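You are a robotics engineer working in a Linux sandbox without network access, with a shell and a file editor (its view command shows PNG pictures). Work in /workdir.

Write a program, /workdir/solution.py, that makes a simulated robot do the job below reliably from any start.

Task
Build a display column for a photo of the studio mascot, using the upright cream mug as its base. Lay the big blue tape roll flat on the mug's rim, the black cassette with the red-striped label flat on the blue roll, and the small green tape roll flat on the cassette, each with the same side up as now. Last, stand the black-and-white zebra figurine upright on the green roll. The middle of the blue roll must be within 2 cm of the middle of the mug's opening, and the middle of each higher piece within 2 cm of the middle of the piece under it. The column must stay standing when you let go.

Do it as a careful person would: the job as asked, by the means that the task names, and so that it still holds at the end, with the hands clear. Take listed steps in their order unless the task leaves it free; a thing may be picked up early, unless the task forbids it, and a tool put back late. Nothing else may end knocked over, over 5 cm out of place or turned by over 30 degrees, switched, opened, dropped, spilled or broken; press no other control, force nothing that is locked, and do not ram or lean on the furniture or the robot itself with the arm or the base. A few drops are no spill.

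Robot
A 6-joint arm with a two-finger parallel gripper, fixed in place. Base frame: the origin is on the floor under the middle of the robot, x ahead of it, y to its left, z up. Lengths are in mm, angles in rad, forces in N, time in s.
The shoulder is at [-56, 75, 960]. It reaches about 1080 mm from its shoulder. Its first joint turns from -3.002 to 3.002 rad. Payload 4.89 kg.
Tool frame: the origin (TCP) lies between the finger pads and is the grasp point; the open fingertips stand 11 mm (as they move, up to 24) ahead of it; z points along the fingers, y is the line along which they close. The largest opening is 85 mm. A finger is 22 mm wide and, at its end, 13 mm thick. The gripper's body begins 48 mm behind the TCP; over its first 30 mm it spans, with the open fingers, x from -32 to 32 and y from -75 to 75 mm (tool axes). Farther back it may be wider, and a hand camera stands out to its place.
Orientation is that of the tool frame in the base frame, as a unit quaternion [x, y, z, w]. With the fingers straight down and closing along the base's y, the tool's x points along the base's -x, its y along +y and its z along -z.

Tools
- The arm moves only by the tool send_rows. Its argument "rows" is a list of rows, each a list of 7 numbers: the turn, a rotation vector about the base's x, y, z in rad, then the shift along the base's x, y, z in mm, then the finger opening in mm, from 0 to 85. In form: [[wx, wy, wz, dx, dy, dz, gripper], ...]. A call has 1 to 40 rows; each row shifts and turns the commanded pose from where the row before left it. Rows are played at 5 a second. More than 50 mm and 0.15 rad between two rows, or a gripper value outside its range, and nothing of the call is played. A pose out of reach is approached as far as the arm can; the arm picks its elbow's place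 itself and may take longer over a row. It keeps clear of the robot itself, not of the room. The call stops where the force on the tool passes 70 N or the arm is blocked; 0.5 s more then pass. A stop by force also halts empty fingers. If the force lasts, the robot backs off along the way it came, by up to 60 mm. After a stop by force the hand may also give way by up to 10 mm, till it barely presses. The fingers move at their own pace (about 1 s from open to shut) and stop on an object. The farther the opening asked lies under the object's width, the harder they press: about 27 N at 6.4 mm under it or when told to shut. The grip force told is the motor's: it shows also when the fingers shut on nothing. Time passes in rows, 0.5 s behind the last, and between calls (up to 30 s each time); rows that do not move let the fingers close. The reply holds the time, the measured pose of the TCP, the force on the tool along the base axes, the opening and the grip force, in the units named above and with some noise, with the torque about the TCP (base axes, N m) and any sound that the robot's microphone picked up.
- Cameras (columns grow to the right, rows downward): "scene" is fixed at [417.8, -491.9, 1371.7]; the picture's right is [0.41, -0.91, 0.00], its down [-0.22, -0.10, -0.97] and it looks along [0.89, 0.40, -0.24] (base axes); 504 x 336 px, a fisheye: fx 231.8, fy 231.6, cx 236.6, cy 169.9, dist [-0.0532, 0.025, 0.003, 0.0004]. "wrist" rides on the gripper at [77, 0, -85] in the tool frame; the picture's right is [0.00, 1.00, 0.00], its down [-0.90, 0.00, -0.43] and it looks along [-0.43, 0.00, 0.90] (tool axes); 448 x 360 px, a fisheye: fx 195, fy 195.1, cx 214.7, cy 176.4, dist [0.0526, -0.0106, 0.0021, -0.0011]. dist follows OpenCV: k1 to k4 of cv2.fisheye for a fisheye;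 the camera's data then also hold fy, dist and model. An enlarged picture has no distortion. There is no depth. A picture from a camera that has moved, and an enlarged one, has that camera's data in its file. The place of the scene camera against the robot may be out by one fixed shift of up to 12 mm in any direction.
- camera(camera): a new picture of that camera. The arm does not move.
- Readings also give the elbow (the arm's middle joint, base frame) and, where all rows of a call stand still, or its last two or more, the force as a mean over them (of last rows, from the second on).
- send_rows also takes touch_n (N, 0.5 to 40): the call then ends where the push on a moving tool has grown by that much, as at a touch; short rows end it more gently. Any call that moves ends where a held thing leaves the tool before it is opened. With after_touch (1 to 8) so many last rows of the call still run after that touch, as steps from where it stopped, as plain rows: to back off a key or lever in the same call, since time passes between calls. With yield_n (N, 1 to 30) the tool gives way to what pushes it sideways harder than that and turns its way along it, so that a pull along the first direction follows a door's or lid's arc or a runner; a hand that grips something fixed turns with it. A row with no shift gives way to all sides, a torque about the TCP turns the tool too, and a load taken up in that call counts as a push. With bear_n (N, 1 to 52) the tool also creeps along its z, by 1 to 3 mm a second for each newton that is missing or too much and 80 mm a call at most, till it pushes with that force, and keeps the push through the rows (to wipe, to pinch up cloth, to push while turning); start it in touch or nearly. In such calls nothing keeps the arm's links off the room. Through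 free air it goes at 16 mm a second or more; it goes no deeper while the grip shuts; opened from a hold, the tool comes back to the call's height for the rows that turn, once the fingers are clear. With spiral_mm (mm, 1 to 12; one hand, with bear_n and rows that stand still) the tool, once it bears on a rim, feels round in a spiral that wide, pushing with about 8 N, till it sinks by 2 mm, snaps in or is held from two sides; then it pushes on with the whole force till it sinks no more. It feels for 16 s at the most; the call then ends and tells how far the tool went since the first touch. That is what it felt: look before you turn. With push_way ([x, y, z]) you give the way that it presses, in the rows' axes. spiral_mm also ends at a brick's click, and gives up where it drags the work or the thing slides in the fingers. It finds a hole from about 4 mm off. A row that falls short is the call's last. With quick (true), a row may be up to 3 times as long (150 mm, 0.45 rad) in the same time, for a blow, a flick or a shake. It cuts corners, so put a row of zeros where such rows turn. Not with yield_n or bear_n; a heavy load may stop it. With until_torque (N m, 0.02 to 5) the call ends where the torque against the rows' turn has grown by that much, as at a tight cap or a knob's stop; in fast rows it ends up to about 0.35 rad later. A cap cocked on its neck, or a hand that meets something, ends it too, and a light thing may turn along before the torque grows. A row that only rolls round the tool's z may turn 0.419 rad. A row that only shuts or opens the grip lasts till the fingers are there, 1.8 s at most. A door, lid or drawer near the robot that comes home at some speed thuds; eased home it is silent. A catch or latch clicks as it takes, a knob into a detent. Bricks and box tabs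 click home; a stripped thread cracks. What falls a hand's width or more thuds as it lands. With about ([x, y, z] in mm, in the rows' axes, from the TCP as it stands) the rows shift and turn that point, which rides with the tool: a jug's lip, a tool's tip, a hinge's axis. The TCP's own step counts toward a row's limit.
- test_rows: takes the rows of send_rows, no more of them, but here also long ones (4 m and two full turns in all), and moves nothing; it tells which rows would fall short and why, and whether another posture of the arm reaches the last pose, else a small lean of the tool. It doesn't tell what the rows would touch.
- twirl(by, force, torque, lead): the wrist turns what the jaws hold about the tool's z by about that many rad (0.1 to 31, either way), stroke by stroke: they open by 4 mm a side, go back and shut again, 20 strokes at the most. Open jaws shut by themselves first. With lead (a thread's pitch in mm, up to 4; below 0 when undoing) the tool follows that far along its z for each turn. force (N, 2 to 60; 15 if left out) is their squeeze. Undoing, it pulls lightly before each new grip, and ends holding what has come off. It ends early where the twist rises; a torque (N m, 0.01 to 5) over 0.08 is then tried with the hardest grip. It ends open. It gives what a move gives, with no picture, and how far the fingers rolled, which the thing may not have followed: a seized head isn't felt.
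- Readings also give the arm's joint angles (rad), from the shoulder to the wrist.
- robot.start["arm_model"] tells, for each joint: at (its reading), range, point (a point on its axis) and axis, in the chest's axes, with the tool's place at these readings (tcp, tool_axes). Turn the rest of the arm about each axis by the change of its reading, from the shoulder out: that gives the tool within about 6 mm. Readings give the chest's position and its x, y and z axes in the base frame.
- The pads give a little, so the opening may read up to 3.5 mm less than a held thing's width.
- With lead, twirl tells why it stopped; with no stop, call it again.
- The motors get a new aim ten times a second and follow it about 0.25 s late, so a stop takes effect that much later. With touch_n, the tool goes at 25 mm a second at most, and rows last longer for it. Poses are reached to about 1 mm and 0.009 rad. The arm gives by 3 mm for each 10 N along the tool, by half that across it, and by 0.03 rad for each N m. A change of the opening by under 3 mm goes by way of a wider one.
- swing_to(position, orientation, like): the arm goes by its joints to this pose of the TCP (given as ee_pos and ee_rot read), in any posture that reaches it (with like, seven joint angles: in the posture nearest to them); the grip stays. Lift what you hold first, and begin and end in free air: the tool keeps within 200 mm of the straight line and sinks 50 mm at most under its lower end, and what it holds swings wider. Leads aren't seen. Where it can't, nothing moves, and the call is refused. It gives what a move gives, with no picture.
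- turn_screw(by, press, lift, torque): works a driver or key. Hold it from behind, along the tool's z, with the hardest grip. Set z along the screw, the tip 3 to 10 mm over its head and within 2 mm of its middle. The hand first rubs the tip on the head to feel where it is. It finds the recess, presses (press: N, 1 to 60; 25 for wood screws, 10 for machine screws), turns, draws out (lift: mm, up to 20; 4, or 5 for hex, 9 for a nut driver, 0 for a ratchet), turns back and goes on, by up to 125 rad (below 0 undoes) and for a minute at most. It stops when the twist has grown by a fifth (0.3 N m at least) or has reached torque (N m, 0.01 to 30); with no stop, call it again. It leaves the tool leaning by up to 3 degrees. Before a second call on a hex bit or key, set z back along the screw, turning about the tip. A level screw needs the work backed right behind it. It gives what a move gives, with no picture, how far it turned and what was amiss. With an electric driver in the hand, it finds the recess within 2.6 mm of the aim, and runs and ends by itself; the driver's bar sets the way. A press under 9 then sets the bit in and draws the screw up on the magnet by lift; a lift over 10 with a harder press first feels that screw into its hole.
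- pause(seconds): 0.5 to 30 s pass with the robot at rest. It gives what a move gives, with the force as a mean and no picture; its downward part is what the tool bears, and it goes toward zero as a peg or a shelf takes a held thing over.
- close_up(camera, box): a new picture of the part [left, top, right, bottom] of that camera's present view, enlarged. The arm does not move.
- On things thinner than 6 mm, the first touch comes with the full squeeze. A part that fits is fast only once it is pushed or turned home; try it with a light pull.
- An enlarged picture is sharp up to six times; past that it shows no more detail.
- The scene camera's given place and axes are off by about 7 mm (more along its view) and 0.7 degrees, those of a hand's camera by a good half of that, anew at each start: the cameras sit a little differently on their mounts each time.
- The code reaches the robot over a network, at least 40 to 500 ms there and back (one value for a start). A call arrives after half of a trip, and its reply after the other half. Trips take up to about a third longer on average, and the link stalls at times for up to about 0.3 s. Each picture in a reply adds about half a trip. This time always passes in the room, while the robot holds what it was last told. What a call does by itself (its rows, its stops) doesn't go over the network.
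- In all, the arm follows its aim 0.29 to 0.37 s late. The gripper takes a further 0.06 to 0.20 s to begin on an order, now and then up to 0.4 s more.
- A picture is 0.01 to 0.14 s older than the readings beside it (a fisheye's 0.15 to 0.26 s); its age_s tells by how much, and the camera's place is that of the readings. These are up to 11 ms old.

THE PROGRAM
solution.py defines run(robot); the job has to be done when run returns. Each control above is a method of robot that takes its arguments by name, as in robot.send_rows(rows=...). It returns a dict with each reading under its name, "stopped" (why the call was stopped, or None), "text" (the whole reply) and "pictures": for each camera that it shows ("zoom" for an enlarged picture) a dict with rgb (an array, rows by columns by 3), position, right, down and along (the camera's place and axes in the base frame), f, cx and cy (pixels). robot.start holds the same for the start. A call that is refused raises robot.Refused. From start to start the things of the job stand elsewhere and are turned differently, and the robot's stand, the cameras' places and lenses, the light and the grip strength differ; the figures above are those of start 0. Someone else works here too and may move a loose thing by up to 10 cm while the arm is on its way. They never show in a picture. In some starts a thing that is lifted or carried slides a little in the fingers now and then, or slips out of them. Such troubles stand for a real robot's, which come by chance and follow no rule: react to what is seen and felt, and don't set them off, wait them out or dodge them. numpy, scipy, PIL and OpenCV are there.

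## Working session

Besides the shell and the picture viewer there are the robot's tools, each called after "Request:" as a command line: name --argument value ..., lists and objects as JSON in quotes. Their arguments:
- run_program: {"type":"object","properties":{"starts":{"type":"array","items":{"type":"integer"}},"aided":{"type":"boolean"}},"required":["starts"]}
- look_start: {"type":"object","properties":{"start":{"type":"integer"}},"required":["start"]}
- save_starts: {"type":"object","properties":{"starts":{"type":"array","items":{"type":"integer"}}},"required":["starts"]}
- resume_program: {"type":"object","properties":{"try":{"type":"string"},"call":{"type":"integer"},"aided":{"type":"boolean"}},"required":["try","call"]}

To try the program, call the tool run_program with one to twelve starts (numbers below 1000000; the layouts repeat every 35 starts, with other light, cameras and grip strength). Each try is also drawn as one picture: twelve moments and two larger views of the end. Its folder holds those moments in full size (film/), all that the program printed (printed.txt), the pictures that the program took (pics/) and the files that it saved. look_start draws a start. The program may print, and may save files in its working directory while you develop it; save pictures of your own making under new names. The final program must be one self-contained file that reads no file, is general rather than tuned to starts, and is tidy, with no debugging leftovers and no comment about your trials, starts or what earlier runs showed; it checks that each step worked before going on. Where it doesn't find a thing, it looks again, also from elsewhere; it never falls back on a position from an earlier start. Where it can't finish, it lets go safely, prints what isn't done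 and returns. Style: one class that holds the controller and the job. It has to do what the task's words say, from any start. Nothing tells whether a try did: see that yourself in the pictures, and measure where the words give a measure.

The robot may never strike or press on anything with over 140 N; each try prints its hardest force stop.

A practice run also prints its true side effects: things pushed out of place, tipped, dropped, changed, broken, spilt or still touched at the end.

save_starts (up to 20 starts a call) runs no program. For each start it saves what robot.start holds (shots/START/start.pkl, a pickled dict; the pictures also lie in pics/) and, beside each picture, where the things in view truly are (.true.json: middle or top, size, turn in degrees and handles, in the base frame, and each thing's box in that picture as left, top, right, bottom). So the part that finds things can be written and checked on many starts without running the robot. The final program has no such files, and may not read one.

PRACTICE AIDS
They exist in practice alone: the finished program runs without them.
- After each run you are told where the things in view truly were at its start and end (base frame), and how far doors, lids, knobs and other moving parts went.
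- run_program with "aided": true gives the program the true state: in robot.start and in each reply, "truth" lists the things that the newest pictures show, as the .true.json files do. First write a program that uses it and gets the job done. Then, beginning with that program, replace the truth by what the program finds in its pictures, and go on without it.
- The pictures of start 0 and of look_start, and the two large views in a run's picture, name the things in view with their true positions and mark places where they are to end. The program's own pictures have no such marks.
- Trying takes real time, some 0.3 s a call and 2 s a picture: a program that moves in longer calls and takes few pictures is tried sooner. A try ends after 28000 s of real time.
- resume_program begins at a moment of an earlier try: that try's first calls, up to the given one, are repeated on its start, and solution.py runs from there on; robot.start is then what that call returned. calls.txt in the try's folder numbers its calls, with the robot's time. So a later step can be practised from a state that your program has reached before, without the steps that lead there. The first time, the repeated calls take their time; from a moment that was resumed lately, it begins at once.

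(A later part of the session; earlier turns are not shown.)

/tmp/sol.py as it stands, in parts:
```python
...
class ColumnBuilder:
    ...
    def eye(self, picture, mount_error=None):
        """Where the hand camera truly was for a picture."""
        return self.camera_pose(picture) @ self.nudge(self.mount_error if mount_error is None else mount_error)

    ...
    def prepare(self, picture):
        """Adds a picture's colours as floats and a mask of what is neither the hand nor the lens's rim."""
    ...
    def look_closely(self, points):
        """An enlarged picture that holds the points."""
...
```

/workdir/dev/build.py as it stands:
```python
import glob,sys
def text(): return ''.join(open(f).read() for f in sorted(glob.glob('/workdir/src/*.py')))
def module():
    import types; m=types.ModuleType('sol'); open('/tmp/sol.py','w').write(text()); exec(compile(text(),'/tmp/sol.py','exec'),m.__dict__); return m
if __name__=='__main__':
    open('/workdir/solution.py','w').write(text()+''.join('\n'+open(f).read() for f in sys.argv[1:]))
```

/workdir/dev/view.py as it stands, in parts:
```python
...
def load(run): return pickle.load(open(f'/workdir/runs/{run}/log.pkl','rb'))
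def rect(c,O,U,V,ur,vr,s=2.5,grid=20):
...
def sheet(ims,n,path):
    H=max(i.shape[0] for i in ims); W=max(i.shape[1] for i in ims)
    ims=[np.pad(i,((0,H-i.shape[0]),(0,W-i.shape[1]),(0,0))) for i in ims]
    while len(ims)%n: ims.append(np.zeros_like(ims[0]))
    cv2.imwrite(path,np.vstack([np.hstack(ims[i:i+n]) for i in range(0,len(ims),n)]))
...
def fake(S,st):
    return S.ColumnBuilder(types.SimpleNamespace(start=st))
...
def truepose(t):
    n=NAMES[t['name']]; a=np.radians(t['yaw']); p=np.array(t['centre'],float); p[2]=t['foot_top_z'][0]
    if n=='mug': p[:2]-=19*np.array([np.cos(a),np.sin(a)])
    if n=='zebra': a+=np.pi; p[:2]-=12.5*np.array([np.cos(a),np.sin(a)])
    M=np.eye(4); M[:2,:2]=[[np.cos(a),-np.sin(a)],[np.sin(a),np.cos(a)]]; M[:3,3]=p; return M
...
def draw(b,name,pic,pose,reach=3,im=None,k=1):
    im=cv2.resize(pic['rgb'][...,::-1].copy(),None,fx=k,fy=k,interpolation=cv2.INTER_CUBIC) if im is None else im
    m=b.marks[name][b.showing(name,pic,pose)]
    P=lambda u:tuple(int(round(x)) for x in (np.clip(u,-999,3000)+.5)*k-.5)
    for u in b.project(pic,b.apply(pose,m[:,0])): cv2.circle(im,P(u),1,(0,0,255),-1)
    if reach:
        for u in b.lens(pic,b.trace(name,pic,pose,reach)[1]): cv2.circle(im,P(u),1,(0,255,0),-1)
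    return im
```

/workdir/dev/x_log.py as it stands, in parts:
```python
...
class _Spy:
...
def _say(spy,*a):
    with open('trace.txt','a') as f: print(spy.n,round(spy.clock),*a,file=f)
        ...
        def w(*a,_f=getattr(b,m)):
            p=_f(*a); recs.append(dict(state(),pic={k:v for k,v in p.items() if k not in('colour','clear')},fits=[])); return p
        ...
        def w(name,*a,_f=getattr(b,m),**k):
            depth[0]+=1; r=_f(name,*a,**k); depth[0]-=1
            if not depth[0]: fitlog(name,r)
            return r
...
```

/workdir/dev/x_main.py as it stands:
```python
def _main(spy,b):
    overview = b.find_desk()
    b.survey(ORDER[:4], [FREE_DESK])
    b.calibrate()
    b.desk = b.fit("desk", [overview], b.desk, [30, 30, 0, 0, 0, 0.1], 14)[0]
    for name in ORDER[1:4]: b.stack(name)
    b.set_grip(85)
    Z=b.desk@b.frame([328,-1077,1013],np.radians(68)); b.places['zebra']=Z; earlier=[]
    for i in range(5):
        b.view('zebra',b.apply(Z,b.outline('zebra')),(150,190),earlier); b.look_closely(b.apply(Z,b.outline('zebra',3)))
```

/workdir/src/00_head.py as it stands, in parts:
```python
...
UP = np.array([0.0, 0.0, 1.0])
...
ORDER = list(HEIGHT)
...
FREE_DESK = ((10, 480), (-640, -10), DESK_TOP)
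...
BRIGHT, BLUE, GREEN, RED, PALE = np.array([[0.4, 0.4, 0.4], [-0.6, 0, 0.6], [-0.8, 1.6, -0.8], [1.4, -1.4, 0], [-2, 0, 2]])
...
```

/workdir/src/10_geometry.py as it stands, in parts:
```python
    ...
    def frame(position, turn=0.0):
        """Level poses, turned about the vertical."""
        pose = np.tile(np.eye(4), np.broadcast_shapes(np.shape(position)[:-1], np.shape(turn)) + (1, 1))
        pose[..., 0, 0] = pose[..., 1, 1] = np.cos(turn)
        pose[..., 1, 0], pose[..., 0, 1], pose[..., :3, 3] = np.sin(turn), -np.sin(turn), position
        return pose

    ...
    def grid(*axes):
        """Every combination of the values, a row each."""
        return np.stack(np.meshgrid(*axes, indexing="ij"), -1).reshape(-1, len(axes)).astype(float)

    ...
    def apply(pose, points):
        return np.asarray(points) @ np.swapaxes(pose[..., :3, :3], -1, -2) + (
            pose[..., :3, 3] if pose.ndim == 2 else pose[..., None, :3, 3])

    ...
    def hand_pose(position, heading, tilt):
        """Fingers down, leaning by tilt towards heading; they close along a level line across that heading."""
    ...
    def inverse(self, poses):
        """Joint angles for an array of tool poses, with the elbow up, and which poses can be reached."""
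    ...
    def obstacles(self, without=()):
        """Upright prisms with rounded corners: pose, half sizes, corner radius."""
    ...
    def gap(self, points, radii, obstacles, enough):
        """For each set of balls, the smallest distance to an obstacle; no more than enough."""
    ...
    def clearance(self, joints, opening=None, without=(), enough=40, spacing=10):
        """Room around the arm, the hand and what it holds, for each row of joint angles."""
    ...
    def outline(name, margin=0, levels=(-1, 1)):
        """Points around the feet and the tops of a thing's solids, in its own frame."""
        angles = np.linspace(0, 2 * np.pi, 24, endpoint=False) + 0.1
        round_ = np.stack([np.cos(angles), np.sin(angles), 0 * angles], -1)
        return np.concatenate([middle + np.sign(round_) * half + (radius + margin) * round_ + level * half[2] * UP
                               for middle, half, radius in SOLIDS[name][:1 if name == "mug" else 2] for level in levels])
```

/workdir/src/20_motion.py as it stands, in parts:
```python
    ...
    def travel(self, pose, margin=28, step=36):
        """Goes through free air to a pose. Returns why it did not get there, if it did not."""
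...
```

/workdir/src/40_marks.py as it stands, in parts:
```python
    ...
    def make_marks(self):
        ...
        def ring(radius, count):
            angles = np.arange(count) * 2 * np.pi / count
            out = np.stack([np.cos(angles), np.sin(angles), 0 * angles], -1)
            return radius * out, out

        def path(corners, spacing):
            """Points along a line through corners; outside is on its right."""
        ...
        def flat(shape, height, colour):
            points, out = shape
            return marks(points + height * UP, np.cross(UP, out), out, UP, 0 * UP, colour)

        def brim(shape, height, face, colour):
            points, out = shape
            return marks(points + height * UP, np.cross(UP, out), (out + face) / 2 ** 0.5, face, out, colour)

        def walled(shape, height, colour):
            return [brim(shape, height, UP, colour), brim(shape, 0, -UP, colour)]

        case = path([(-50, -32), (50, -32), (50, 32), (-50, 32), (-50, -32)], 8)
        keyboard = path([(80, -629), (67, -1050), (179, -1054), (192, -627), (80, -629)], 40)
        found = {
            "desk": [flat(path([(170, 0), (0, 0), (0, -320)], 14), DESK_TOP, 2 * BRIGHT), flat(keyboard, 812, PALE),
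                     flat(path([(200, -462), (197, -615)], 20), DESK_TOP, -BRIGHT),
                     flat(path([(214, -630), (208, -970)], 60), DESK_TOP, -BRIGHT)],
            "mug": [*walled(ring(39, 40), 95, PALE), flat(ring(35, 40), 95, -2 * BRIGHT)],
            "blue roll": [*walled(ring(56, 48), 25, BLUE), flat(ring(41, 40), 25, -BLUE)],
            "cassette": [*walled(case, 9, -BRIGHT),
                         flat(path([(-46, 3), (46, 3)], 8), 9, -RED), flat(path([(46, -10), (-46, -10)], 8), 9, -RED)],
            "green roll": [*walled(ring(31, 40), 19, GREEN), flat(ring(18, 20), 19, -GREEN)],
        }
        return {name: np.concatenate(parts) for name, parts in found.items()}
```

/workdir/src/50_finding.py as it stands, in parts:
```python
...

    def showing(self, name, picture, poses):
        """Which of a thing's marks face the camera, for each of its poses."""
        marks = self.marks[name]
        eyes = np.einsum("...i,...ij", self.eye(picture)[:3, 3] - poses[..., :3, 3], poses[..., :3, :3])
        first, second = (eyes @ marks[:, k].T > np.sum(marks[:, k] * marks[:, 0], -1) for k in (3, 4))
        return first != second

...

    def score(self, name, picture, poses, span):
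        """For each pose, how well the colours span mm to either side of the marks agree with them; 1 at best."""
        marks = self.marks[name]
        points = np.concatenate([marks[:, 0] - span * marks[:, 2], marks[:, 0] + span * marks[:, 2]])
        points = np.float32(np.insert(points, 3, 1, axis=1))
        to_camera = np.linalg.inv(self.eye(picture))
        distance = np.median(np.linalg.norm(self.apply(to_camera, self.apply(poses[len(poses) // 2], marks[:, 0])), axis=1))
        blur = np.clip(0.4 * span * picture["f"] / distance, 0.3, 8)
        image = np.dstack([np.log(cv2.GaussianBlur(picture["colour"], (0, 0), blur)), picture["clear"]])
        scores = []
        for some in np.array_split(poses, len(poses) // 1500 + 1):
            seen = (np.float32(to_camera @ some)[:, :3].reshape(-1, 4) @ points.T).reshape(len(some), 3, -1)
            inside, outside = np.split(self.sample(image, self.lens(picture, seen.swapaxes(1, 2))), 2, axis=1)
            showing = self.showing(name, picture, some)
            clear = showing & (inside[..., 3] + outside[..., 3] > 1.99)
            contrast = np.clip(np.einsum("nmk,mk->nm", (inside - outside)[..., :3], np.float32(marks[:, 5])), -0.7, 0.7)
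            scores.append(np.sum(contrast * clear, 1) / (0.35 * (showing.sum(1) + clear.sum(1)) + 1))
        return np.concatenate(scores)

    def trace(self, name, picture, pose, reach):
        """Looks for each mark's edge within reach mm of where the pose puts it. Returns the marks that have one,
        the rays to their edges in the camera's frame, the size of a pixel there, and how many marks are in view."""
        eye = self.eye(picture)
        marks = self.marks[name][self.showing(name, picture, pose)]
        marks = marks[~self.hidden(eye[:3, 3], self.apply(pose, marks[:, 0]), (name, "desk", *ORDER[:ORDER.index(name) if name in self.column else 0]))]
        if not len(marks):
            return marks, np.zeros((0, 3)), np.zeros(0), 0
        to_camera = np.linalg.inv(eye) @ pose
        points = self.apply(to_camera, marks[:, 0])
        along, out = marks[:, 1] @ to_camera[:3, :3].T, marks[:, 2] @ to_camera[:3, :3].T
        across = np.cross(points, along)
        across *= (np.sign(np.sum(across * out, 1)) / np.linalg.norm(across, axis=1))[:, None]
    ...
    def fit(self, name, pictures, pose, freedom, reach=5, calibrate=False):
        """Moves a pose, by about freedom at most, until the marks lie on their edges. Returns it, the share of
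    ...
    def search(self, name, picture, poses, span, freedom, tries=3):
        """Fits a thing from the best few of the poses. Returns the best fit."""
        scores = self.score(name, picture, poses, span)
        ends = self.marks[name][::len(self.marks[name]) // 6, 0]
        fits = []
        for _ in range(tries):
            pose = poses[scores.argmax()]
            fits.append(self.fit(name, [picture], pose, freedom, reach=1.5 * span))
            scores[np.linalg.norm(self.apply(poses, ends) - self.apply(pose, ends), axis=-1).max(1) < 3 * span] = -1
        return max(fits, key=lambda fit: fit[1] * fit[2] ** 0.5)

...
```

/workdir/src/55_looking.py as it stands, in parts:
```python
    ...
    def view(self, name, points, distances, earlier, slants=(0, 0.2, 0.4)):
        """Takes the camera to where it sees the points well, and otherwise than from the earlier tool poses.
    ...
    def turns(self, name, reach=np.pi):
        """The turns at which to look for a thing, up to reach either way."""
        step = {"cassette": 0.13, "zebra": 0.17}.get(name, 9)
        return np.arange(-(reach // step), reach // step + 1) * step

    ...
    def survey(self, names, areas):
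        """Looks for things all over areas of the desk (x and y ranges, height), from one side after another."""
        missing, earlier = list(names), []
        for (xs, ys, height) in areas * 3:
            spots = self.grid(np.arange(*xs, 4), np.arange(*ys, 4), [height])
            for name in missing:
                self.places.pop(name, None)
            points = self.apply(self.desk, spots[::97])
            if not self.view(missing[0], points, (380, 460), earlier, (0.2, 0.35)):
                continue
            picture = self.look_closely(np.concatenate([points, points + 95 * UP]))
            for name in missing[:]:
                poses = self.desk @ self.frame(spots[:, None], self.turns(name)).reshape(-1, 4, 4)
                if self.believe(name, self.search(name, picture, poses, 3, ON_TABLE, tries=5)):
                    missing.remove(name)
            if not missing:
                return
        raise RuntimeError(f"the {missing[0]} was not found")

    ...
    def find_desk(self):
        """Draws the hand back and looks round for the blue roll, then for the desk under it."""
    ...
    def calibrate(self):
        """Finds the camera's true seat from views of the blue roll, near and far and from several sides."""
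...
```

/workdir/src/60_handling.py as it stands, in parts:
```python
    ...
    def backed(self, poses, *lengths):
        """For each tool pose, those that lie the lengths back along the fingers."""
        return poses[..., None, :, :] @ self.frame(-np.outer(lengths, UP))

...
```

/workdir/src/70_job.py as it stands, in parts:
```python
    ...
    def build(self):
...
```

```bash
cd /workdir && tail -n +21 $(ls -d runs/* | tail -1)/trace.txt
```

```text
14 57 pick blue roll
17 64   #7 blue roll 0.99 73 err [-1.0, -0.5, 0.0] tilt 0.0/0
20 69   #8 blue roll 1.0 66 err [-1.1, -0.6, 0.0] tilt 0.0/0
25 78   #9 blue roll 1.0 54 err [-0.9, -0.1, 1.1] tilt 0.9/0
25 78  held 19.4 tilt 0.0 [-0.1, 0.6, 1.5, 2.1, 1.6, -1.7]
25 78 put blue roll
25 78 locate mug
27 82   #10 mug 0.75 60 err [-1.1, 1.0, 0.0] tilt 0.0/0
28 82   #11 blue roll 0.98 54 err [-1.3, 0.5, 0.8] tilt 0.5/1
30 85   #12 blue roll 0.98 53 err [-0.8, 0.4, -0.0] tilt 0.5/0
30 85 lower
32 87   #13 blue roll 0.96 52 err [-0.7, 0.3, 0.7] tilt 0.0/1
35 93  miss 0.2 [-0.4, -0.5, -1.0] 17.7
36 93   #14 blue roll 0.98 52 err [-0.7, 0.3, 0.4] tilt 0.1/1
36 93 let_go
39 100 locate blue roll
41 102   #15 blue roll 1.0 88 err [-0.3, -0.3, 0.0] tilt 0.0/0
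41 102 stack cassette
41 102 pick cassette
44 108   #16 cassette 0.53 33 err [-9.5, 9.2, 0.0] tilt 0.0/0
44 108 locate cassette
46 111   #17 cassette 0.58 36 err [-9.3, 8.9, 0.0] tilt 0.0/0
48 114   #18 cassette 0.52 32 err [-8.7, 9.7, 0.0] tilt 0.0/0
48 114 locate cassette
50 116   #19 cassette 0.56 35 err [-9.6, 8.9, 0.0] tilt 0.0/0
52 119   #20 cassette 0.5 31 err [-8.6, 10.1, 0.0] tilt 0.0/0
52 119 locate cassette
54 121   #21 cassette 0.56 35 err [-9.3, 9.0, 0.0] tilt 0.0/0
56 123   #22 cassette 0.52 32 err [-8.7, 9.9, 0.0] tilt 0.0/0
56 123 locate cassette
58 126   #23 cassette 0.56 35 err [-9.3, 8.7, 0.0] tilt 0.0/0
58 126 pick cassette
61 129   #24 cassette 0.52 32 err [-8.5, 10.1, 0.0] tilt 0.0/0
61 129 locate cassette
63 132   #25 cassette 0.5 31 err [-16.2, 1.8, 0.0] tilt 0.0/0
64 132   #26 cassette 0.32 20 err [-12.0, 8.9, 0.0] tilt 0.0/0
66 142   #27 cassette 0.5 31 err [-10.7, 7.6, 0.0] tilt 0.0/0
67 142   #28 cassette 0.48 30 err [-3.7, 2.3, 0.0] tilt 0.0/0
69 152   #29 cassette 0.5 31 err [-10.4, 7.6, 0.0] tilt 0.0/0
70 152   #30 cassette 0.45 28 err [-8.5, -2.9, 0.0] tilt 0.0/0
72 167   #31 cassette 0.5 31 err [-15.0, 2.8, 0.0] tilt 0.0/0
73 167   #32 cassette 0.47 29 err [-8.4, -3.3, 0.0] tilt 0.0/0
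73 167 survey
75 179   #33 cassette 0.6 12 err [-26.8, -508.3, 0.0] tilt 0.0/0
77 211   #34 cassette 0.62 5 err [-33.4, -524.9, 0.0] tilt 0.0/0
79 235   #35 cassette 1.0 12 err [182.9, -49.1, 0.0] tilt 0.0/0
79 235 Traceback (most recent call last):
  File "solution.py", line 994, in run
    try: _main(spy,b) if '_main' in globals() else b.build()
         ~~~~~^^^^^^^
  File "solution.py", line 1003, in _main
    for name in ORDER[1:4]: b.stack(name)
                            ~~~~~~~^^^^^^
  File "solution.py", line 985, in w
    _say(spy,_m,*[x for x in a if isinstance(x,str)]); r=_f(*a,**k)
                                                         ~~^^^^^^^^
  File "solution.py", line 918, in stack
    self.pick(name)
    ~~~~~~~~~^^^^^^
  File "solution.py", line 985, in w
    _say(spy,_m,*[x for x in a if isinstance(x,str)]); r=_f(*a,**k)
                                                         ~~^^^^^^^^
  File "solution.py", line 823, in pick
    self.find(name)
    ~~~~~~~~~^^^^^^
  File "solution.py", line 911, in find
    self.survey([name], [BOX_TOP if name == "zebra" else FREE_DESK])
    ~~~~~~~~~~~^^^^^^^^^^^^^^^^^^^^^^^^^^^^^^^^^^^^^^^^^^^^^^^^^^^^^
  File "solution.py", line 985, in w
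    _say(spy,_m,*[x for x in a if isinstance(x,str)]); r=_f(*a,**k)
                                                         ~~^^^^^^^^
  File "solution.py", line 716, in survey
    raise RuntimeError(f"the {missing[0]} was not found")
RuntimeError: the cassette was not found

79 235 end cpu 137
```

```bash
cd /workdir/dev && cat >> view.py <<'E'
import glob
def run(tag,S):
    d=sorted(glob.glob(f'/workdir/runs/{tag}*'))[-1]; st,recs=pickle.load(open(d+'/log.pkl','rb')); b=fake(S,st); return b,recs
def restore(b,r):
    b.reading=r['reading']; b.places=dict(r['places']); b.held=r['held']; b.column=list(r['column']); b.desk=r['desk']; b.mount_error=r['mount_error'].copy(); b.grip=r['grip']
    return b.prepare(r['pic'])
def rect2(b,p,pose,z,R,s=5,grid=10):
    e=b.eye(p); c=dict(p,position=e[:3,3],right=e[:3,0],down=e[:3,1],along=e[:3,2])
    return rect(c,b.apply(pose,[0,0,z]),pose[:3,0],-pose[:3,1],(-R[0],R[0]),(-R[1],R[1]),s=s,grid=grid)
E
cat > b.py <<'E'
from view import *
import build
S=build.module(); b,recs=run('011',S); ims=[]
for i in (16,17,27):
    r=recs[i]; p=restore(b,r); ims.append(rect2(b,p,truepose(r['truth']['cassette']),9,(60,45)))
r=recs[10]; p=restore(b,r); ims.append(rect2(b,p,r['fits'][0][1][0],95,(60,45)))
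r=recs[1]; p=restore(b,r); ims.append(rect2(b,p,r['fits'][3][1][0],19,(60,45)))
r=recs[15]; p=restore(b,r); ims.append(rect2(b,p,r['fits'][0][1][0],25,(60,60),s=3.75))
for i in (10,13,1):
    r=recs[i]; p=restore(b,r); im=None
    for n,f in r['fits']: im=draw(b,n,p,f[0],im=im)
    ims.append(im)
sheet(ims,3,'/tmp/w.png')
E
python3 b.py
```

```text
(no output)
```

View /tmp/w.png

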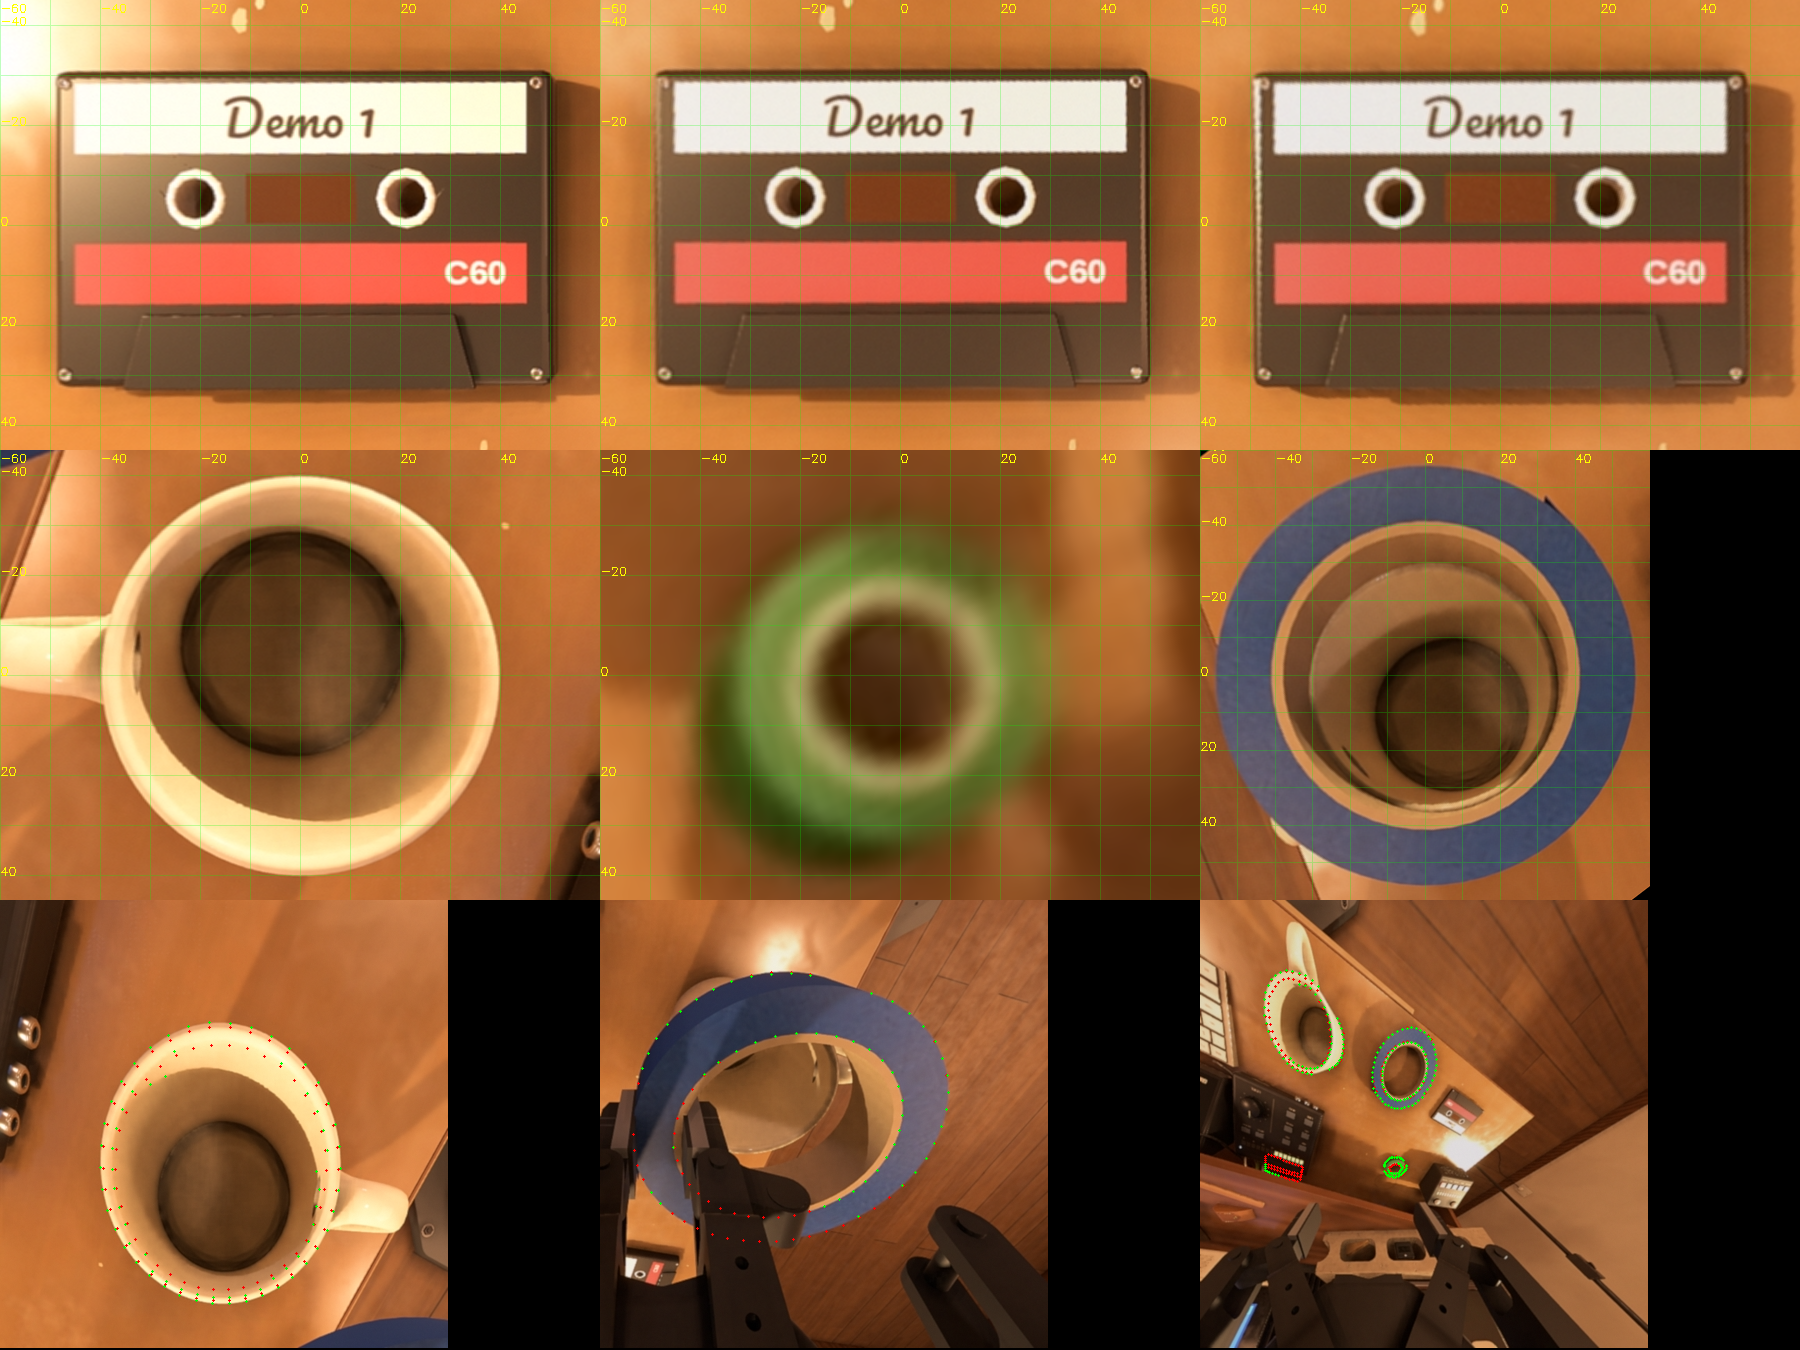

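```bash
cd /workdir && python3 - <<'E'
s=open('/workdir/src/40_marks.py').read()
s=s.replace('''        case = path([(-50, -32), (50, -32), (50, 32), (-50, 32), (-50, -32)], 8)
''','''        def oblong(half, low, high):
            return path([(-half, low), (half, low), (half, high), (-half, high), (-half, low)], 9)

        mouth = ring(35.5, 20)
''')
s=s.replace('''[*walled(ring(39, 40), 95, PALE), flat(ring(35, 40), 95, -2 * BRIGHT)]''','''[*walled(ring(39.4, 56), 94, PALE), brim((mouth[0], -mouth[1]), 94.5, UP, 2 * BRIGHT)]''')
s=s.replace('''[*walled(case, 9, -BRIGHT),
                         flat(path([(-46, 3), (46, 3)], 8), 9, -RED), flat(path([(46, -10), (-46, -10)], 8), 9, -RED)],''','''[*walled(oblong(49.8, -31.8, 31.6), 8.7, -BRIGHT), flat(oblong(45.2, 15.2, 29.7), 8.7, BRIGHT),
                         flat(oblong(45.2, -14.7, -2.5), 8.7, RED + BRIGHT)],''')
s=s.replace("flat(ring(18, 20), 19, -GREEN)","flat(ring(19.3, 24), 19, -GREEN)")
open('/workdir/src/40_marks.py','w').write(s)
s=open('/workdir/src/50_finding.py').read()
s=s.replace('''    def showing(self, name, picture, poses):
        """Which of a thing's marks face the camera, for each of its poses."""
        marks = self.marks[name]
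''','''    def showing(self, marks, picture, poses):
        """Which of a thing's marks face the camera, for each of its poses."""
''').replace("def score(self, name, picture, poses, span):","def score(self, marks, picture, poses, span):").replace('''1 at best."""
        marks = self.marks[name]
''','''1 at best."""
        marks = marks[self.showing(marks, picture, poses[::len(poses) // 200 + 1]).any(0)]
''').replace("self.showing(name, picture, some)","self.showing(marks, picture, some)").replace("self.showing(name, picture, pose)]","self.showing(self.marks[name], picture, pose)]")
s=s.replace('''        scores = self.score(name, picture, poses, span)
''','''        if len(poses) > 6000:
            scores = self.score(self.marks[name][::len(self.marks[name]) // 28], picture, poses, span)
            poses = poses[scores.argsort()[-6000:]]
        scores = self.score(self.marks[name], picture, poses, span)
''')
open('/workdir/src/50_finding.py','w').write(s)
s=open('/workdir/src/55_looking.py').read()
s=s.replace('''            spots = self.grid(np.arange(*xs, 4), np.arange(*ys, 4), [height])
            for name in missing:
                self.places.pop(name, None)
            points = self.apply(self.desk, spots[::97])
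''','''            for name in missing:
                self.places.pop(name, None)
            spots = self.grid(np.arange(*xs, 4), np.arange(*ys, 4), [height])
            spots = spots[self.gap(self.apply(self.desk, spots + 25 * UP)[:, None], 0, self.obstacles(ORDER), 20) > 15]
            points = self.apply(self.desk, spots[::97])
''').replace("self.look_closely(np.concatenate([points, points + 95 * UP]))","self.look_closely(np.concatenate([points, points + 60 * UP]))")
open('/workdir/src/55_looking.py','w').write(s)
s=open('/workdir/dev/view.py').read().replace("b.showing(name,pic,pose)","b.showing(b.marks[name],pic,pose)")
open('/workdir/dev/view.py','w').write(s)
E
cd dev && cat > a.py <<'E'
from view import *
import build,time
S=build.module(); b,recs=run('011',S)
for i in (1,2,33,34,35):
    r=recs[i]; p=restore(b,r); b.places={}
    xs,ys,height=S.FREE_DESK
    spots = b.grid(np.arange(*xs, 4), np.arange(*ys, 4), [height]); spots = spots[b.gap(b.apply(b.desk, spots + 25 * S.UP)[:, None], 0, b.obstacles(S.ORDER), 20) > 15]
    for n in S.ORDER[:4]:
        t=time.time(); f=b.search(n,p,b.desk @ b.frame(spots[:, None], b.turns(n)).reshape(-1, 4, 4),3,S.ON_TABLE,5); print(i,n,round(f[1],2),f[2],np.round((f[0]-truepose(r['truth'][n]))[:3,3],1),round(time.time()-t,1))
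E
python3 a.py;  python3 build.py x_log.py x_main.py
```

```text
1 mug 0.95 60 [-3.3 -1.4  0. ] 0.5
1 blue roll 1.0 88 [-2.7 -2.1  0. ] 0.5
1 cassette 0.8 64 [-5.7 -3.1  0. ] 3.5
1 green roll 0.92 59 [-2.5 -1.6  0. ] 0.4
2 mug 0.83 54 [-8.1  0.7  0. ] 0.5
2 blue roll 1.0 88 [-3.7  0.9  0. ] 0.4
2 cassette 0.8 64 [-4.3  1.2  0. ] 2.5
2 green roll 1.0 64 [-2.8  1.3  0. ] 0.4
33 mug 0.35 23 [258.3 225.9   0. ] 0.7
33 blue roll 0.11 10 [ -6.4 -22.9 -95. ] 0.5
33 cassette 0.76 61 [-4.3 -1.4  0. ] 3.8
33 green roll 0.92 59 [-1.2 -0.2  0. ] 0.4
34 mug 0.38 25 [ 4.9 36.6  0. ] 0.4
34 blue roll 0.19 15 [-118.6  -81.9  -95. ] 0.4
34 cassette 0.8 64 [-1.8  0.4  0. ] 2.5
34 green roll 0.92 59 [-0.2 -0.2  0. ] 0.3
35 mug 0.42 27 [-30.6  25.7   0. ] 0.4
35 blue roll 0.23 20 [-47.1  10.2 -95. ] 0.3
35 cassette 0.69 50 [-1.6 -0.6  0. ] 2.4
35 green roll 0.91 58 [-0.3 -0.2  0. ] 0.5
```

Request:
run_program --starts '[11]' --aided true

```text
start 11: the program ran to its end; ended at 211 s after 113 calls; force stops 0; side effects: none; picture: runs/012_start11/film.png
truly, at the start (base frame, mm): masking tape middle [696.0, 33.0, 812.0], turned 115.0 degrees; mug middle [587.0, -82.0, 847.0], turned 153.0 degrees; cassette middle [813.0, 140.0, 804.0], turned -135.0 degrees; insulating tape middle [909.0, -27.0, 809.0], turned 43.0 degrees; zebra figurine middle [367.0, -671.0, 1056.0], turned -157.0 degrees
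truly, at the end (base frame, mm): masking tape middle [603.0, -90.0, 907.0], turned 122.0 degrees; mug middle [587.0, -82.0, 847.0], turned 153.0 degrees; cassette middle [602.0, -91.0, 924.0], turned -160.0 degrees; insulating tape middle [600.0, -89.0, 938.0], turned 28.0 degrees; zebra figurine middle [367.0, -671.0, 1056.0], turned -157.0 degrees; direct box middle [380.0, -648.0, 992.0], turned -140.0 degrees; white drive cord middle [535.0, -674.0, 1022.0]; microphone clip middle [265.0, -885.0, 1009.0], turned -161.0 degrees; slim hard drive middle [516.0, -584.0, 980.0], turned -135.0 degrees; synth pitch knob middle [186.0, -747.0, 875.0], turned to 40.0 degrees (shut 0.0, open 270.0); trackball ball middle [237.0, -640.0, 836.0], turned -135.0 degrees; controller cue knob middle [403.0, -514.0, 876.0], turned to 160.0 degrees (shut 0.0, open 270.0); phone charger middle [169.0, -923.0, 1005.0], turned -164.0 degrees; trackball middle [237.0, -640.0, 822.0], turned -135.0 degrees; synth attack knob middle [134.0, -718.0, 866.0], turned to 80.0 degrees (shut 0.0, open 270.0); trackball left button middle [222.0, -587.0, 827.0], slid to -0.0 (shut 0.0, open 1.0)
truly, parts that move: interface level dial turns from 0 (shut) to 270 (open) degrees: 130 at the start, 130 to 130 on the way, 130 at the end; piano c 2 key turns from 0 (shut) to 3 (open) degrees: -0 at the start, -0 to -0 on the way, -0 at the end; interface link button slides from 0 (shut) to 2 (open) mm: -0 at the start, -0 to -0 on the way, -0 at the end; interface cut button slides from 0 (shut) to 2 (open) mm: -0 at the start, -0 to -0 on the way, -0 at the end; interface 48v button slides from 0 (shut) to 2 (open) mm: -0 at the start, -0 to -0 on the way, -0 at the end; interface mute button slides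 from 0 (shut) to 2 (open) mm: -0 at the start, -0 to -0 on the way, -0 at the end; interface phase button slides from 0 (shut) to 2 (open) mm: -0 at the start, -0 to -0 on the way, -0 at the end; recorder record button slides from 0 (shut) to 2 (open) mm: -0 at the start, -0 to -0 on the way, -0 at the end
```

```bash
cd /workdir && tail -n +19 $(ls -d runs/* | tail -1)/trace.txt
```

```text
12 33 stack blue roll
12 33 pick blue roll
15 38   #6 blue roll 0.99 74 err [-0.2, -0.1, 0.0] tilt 0.0/0
18 44   #7 blue roll 0.95 62 err [-0.2, 0.1, 0.0] tilt 0.0/0
23 52   #8 blue roll 0.98 54 err [-0.8, 0.5, -0.4] tilt 0.6/0
23 52  held 19.8 tilt 0.5 [-0.2, 0.6, 1.5, 2.1, 1.6, 1.5]
23 52 put blue roll
23 52 locate mug
25 60   #9 mug 0.98 55 err [-0.6, 0.9, 0.0] tilt 0.0/0
26 60   #10 blue roll 0.98 55 err [0.3, 0.3, 0.7] tilt 0.9/1
28 63   #11 blue roll 0.95 53 err [-0.5, 0.2, 0.5] tilt 0.1/0
28 63 lower
30 64   #12 blue roll 0.96 54 err [0.1, -0.2, 0.1] tilt 0.1/0
35 73  miss 0.1 [0.2, 0.1, 0.1] 19.8
36 73   #13 blue roll 0.98 54 err [0.2, -0.2, 0.3] tilt 0.1/0
36 73 let_go
39 80 locate blue roll
41 82   #14 blue roll 0.99 87 err [0.1, -0.2, 0.0] tilt 0.0/0
41 82 stack cassette
41 82 pick cassette
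44 90   #15 cassette 0.9 72 err [-0.6, 0.6, 0.0] tilt 0.0/0
46 92   #16 cassette 0.81 65 err [-0.5, 0.3, 0.0] tilt 0.0/0
49 97   #17 cassette 0.81 65 err [-0.7, 0.4, 0.0] tilt 0.0/0
54 106   #18 cassette 0.84 57 err [-0.8, 0.8, -0.2] tilt 0.9/0
54 106  held 64.0 tilt 0.3 [0.0, 0.8, 1.2, 2.0, 1.6, -0.8]
54 106 put cassette
54 106 locate blue roll
56 109   #19 blue roll 1.0 88 err [0.1, 0.1, 0.0] tilt 0.0/0
57 109   #20 cassette 0.86 59 err [0.3, 1.0, 0.5] tilt 1.3/1
59 112   #21 cassette 0.86 59 err [-0.7, 0.9, 1.0] tilt 0.7/1
59 112 lower
61 114   #22 cassette 0.9 61 err [0.2, 0.7, 1.0] tilt 0.9/1
66 123  miss 1.7 [-0.4, 0.7, 1.5] 64.0
67 123   #23 cassette 0.86 60 err [-1.1, 0.8, 1.8] tilt 1.2/2
67 123 let_go
70 129 locate cassette
72 132   #24 cassette 0.81 65 err [-0.6, 0.8, 0.0] tilt 0.0/0
72 132 stack green roll
72 132 pick green roll
75 137   #25 green roll 0.69 44 err [-0.6, -0.3, 0.0] tilt 0.0/0
78 142   #26 green roll 0.8 51 err [-0.3, -0.2, 0.0] tilt 0.0/0
83 151   #27 green roll 0.75 42 err [1.0, -1.3, -1.1] tilt 0.9/0
83 151  held 62.1 tilt 25.8 [-0.1, 0.9, 1.2, 2.5, 1.8, 0.6]
83 151 put green roll
83 151 locate cassette
85 156   #28 cassette 0.81 64 err [-0.1, 0.6, 0.0] tilt 0.0/0
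86 156   #29 green roll 0.76 42 err [0.4, -0.2, -0.5] tilt 0.6/1
88 159   #30 green roll 0.86 48 err [0.5, -1.1, -0.6] tilt 1.1/1
88 159 lower
90 161   #31 green roll 0.85 47 err [0.8, -1.1, 0.4] tilt 0.5/2
95 170  miss -0.1 [0.1, 0.4, 0.2] 62.1
96 170   #32 green roll 0.77 43 err [0.2, -0.4, 0.1] tilt 0.3/1
96 170 let_go
99 177 locate green roll
101 180   #33 green roll 0.62 40 err [0.1, 0.6, 0.0] tilt 0.0/0
113 211 end cpu 23
```

```bash
cd /workdir/dev && cat > b.py <<'E'
from view import *
import build
S=build.module(); b,recs=run('012',S); ims=[]
for i in (25,33):
    r=recs[i]; p=restore(b,r); ims.append(rect2(b,p,r['fits'][0][1][0],19,(45,45)))
for i in (27,):
    r=recs[i]; p=restore(b,r); im=None
    for n,f in r['fits']: im=draw(b,n,p,f[0],im=im)
    ims.append(im)
for r in recs[34:]:
    ims.append(r['pic']['rgb'][...,::-1]); print(np.round(b.apply(np.linalg.inv(truepose(r['truth']['zebra'])),r['pic']['position'])),r['truth']['zebra'])
sheet(ims,4,'/tmp/w.png')
E
python3 b.py
```

```text
[107.  31. 149.] {'name': 'zebra figurine', 'centre': [367.0, -671.0, 1056.0], 'size': [71.0, 46.0, 87.0], 'yaw': -157.0, 'tilt': 0, 'foot_top_z': [1013.0, 1100.0]}
[-12. 133. 175.] {'name': 'zebra figurine', 'centre': [367.0, -671.0, 1056.0], 'size': [71.0, 46.0, 87.0], 'yaw': -157.0, 'tilt': 0, 'foot_top_z': [1013.0, 1100.0]}
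[-103.    4.  149.] {'name': 'zebra figurine', 'centre': [367.0, -671.0, 1056.0], 'size': [71.0, 46.0, 87.0], 'yaw': -157.0, 'tilt': 0, 'foot_top_z': [1013.0, 1100.0]}
[-37. -62. 217.] {'name': 'zebra figurine', 'centre': [367.0, -671.0, 1056.0], 'size': [71.0, 46.0, 87.0], 'yaw': -157.0, 'tilt': 0, 'foot_top_z': [1013.0, 1100.0]}
[ 36. -30. 187.] {'name': 'zebra figurine', 'centre': [367.0, -671.0, 1056.0], 'size': [71.0, 46.0, 87.0], 'yaw': -157.0, 'tilt': 0, 'foot_top_z': [1013.0, 1100.0]}
```

View /tmp/w.png

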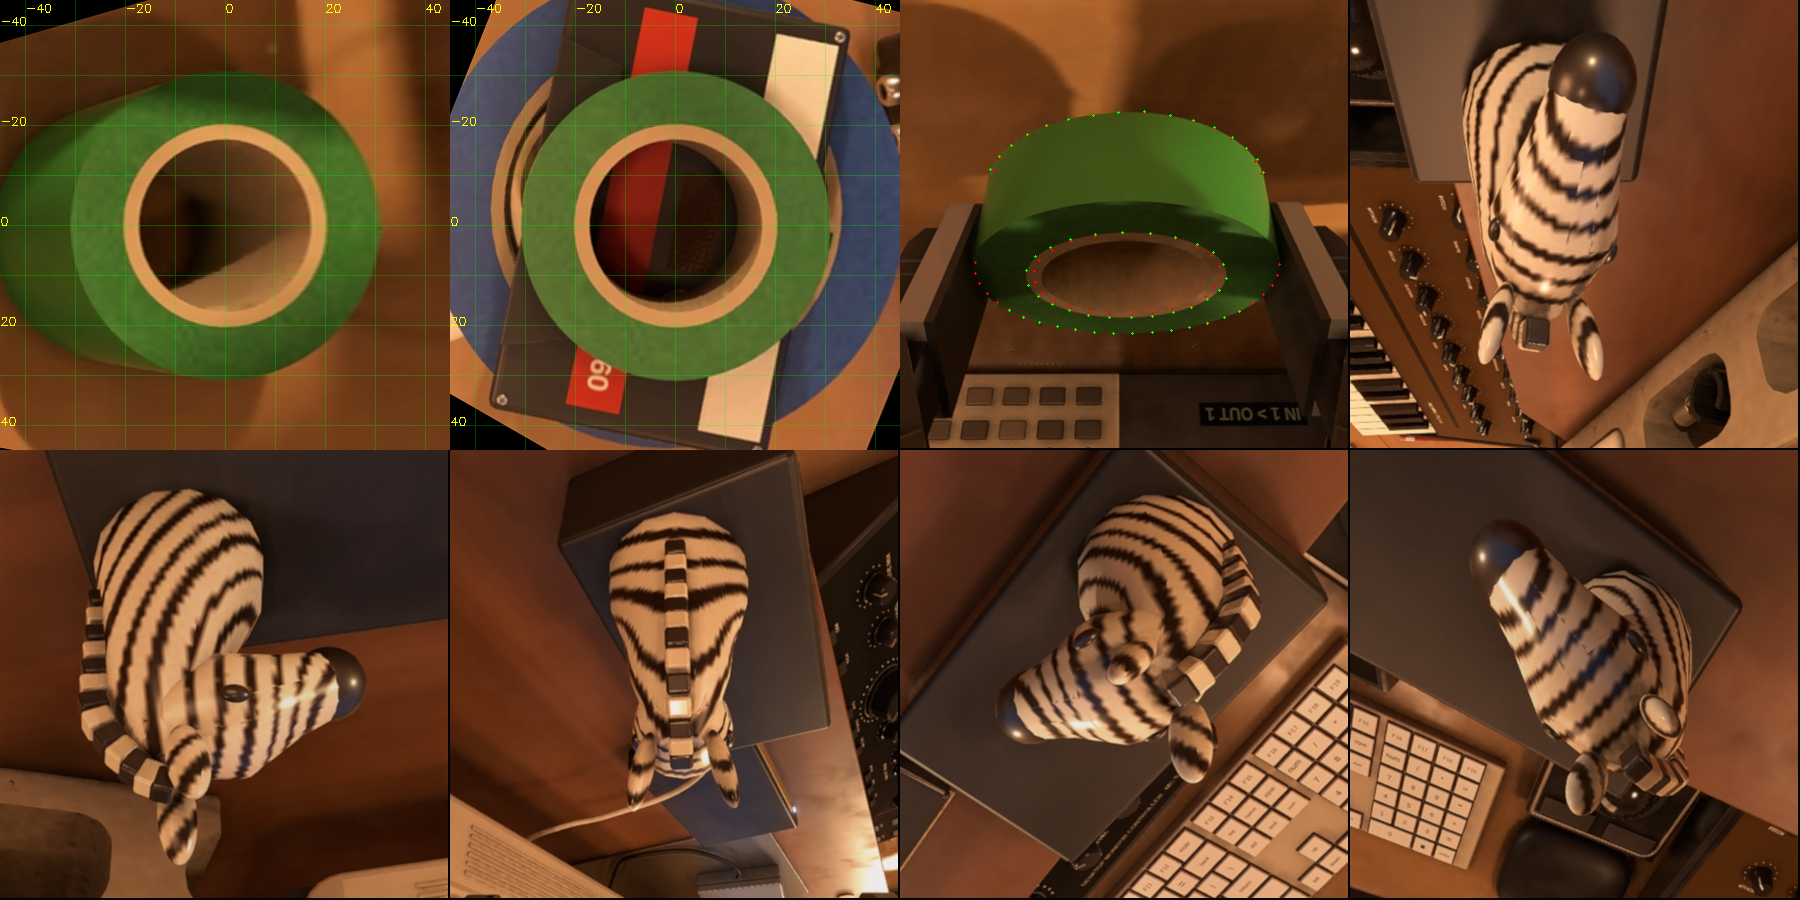

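```bash
cd /workdir && sed -i 's/ring(19.3, 24)/ring(20.2, 24)/' src/40_marks.py && cd dev && cat > x_main.py <<'E'
def _main(spy,b):
    overview = b.find_desk()
    b.survey(ORDER[:4], [FREE_DESK])
    b.calibrate()
    b.desk = b.fit("desk", [overview], b.desk, [30, 30, 0, 0, 0, 0.1], 14)[0]
    Z=b.desk@b.frame([328,-1077,1013],np.radians(68)); b.places['zebra']=Z; earlier=[]
    for h,t,back,up in((-90,68,65,0),(-90,68,50,45),(-120,68,65,10),(-150,65,80,30),(-170,55,80,30),(-60,68,65,10),(-35,62,80,20),(-90,35,80,30)):
        P=b.backed(Z@b.hand_pose([0,0,25+up],np.radians(h),np.radians(t)),back)[0]
        q,ok=b.inverse(P)
        if not ok or b.clearance(q[None])[0]<10: _say(spy,'skip',h,t); continue
        _say(spy,h,t,b.travel(P)); b.look_closely(b.apply(Z,b.outline('zebra',3)))
E
python3 build.py x_log.py x_main.py
```

```text
(no output)
```

Request:
run_program --starts '[28]' --aided true

```text
start 28: the program ran to its end; ended at 129 s after 76 calls; force stops 0; side effects: none; picture: runs/013_start28/film.png
truly, at the start (base frame, mm): masking tape middle [720.0, 24.0, 812.0], turned 115.0 degrees; mug middle [606.0, -86.0, 847.0], turned -76.0 degrees; cassette middle [846.0, 106.0, 804.0], turned -135.0 degrees; insulating tape middle [909.0, 32.0, 809.0], turned 106.0 degrees; zebra figurine middle [367.0, -671.0, 1056.0], turned -157.0 degrees
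truly, at the end (base frame, mm): zebra figurine middle [367.0, -671.0, 1056.0], turned -157.0 degrees; direct box middle [380.0, -648.0, 992.0], turned -140.0 degrees; white drive cord middle [535.0, -674.0, 1022.0]; slim hard drive middle [516.0, -584.0, 980.0], turned -135.0 degrees; controller dim button middle [432.0, -537.0, 899.0], slid to -0.0 (shut 0.0, open 2.0); microphone clip middle [265.0, -885.0, 1009.0], turned -161.0 degrees; controller talk button middle [454.0, -511.0, 896.0], slid to -0.0 (shut 0.0, open 2.0); controller cue knob middle [403.0, -514.0, 876.0], turned to 160.0 degrees (shut 0.0, open 270.0); compressor input knob middle [370.0, -662.0, 838.0], turned to 70.0 degrees (shut 0.0, open 270.0); compressor threshold knob middle [334.0, -697.0, 838.0], turned to 137.0 degrees (shut 0.0, open 270.0); compressor ratio knob middle [299.0, -733.0, 838.0], turned to 204.0 degrees (shut 0.0, open 270.0); trackball ball middle [237.0, -640.0, 836.0], turned -135.0 degrees; controller talk level knob middle [430.0, -482.0, 873.0], turned to 100.0 degrees (shut 0.0, open 270.0); synth pitch knob middle [186.0, -747.0, 875.0], turned to 40.0 degrees (shut 0.0, open 270.0); controller mute button middle [492.0, -476.0, 897.0], slid to -0.0 (shut 0.0, open 2.0); trackball middle [237.0, -640.0, 822.0], turned -135.0 degrees
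truly, parts that move: interface level dial turns from 0 (shut) to 270 (open) degrees: 130 at the start, 130 to 130 on the way, 130 at the end; piano c 2 key turns from 0 (shut) to 3 (open) degrees: -0 at the start, -0 to -0 on the way, -0 at the end; piano d 2 key turns from 0 (shut) to 3 (open) degrees: -0 at the start, -0 to -0 on the way, -0 at the end; piano e 2 key turns from 0 (shut) to 3 (open) degrees: -0 at the start, -0 to -0 on the way, -0 at the end; interface link button slides from 0 (shut) to 2 (open) mm: -0 at the start, -0 to -0 on the way, -0 at the end; interface cut button slides from 0 (shut) to 2 (open) mm: -0 at the start, -0 to -0 on the way, -0 at the end; recorder record button slides from 0 (shut) to 2 (open) mm: -0 at the start, -0 to -0 on the way, -0 at the end; interface 48v button slides from 0 (shut) to 2 (open) mm: -0 at the start, -0 to -0 on the way, -0 at the end
```

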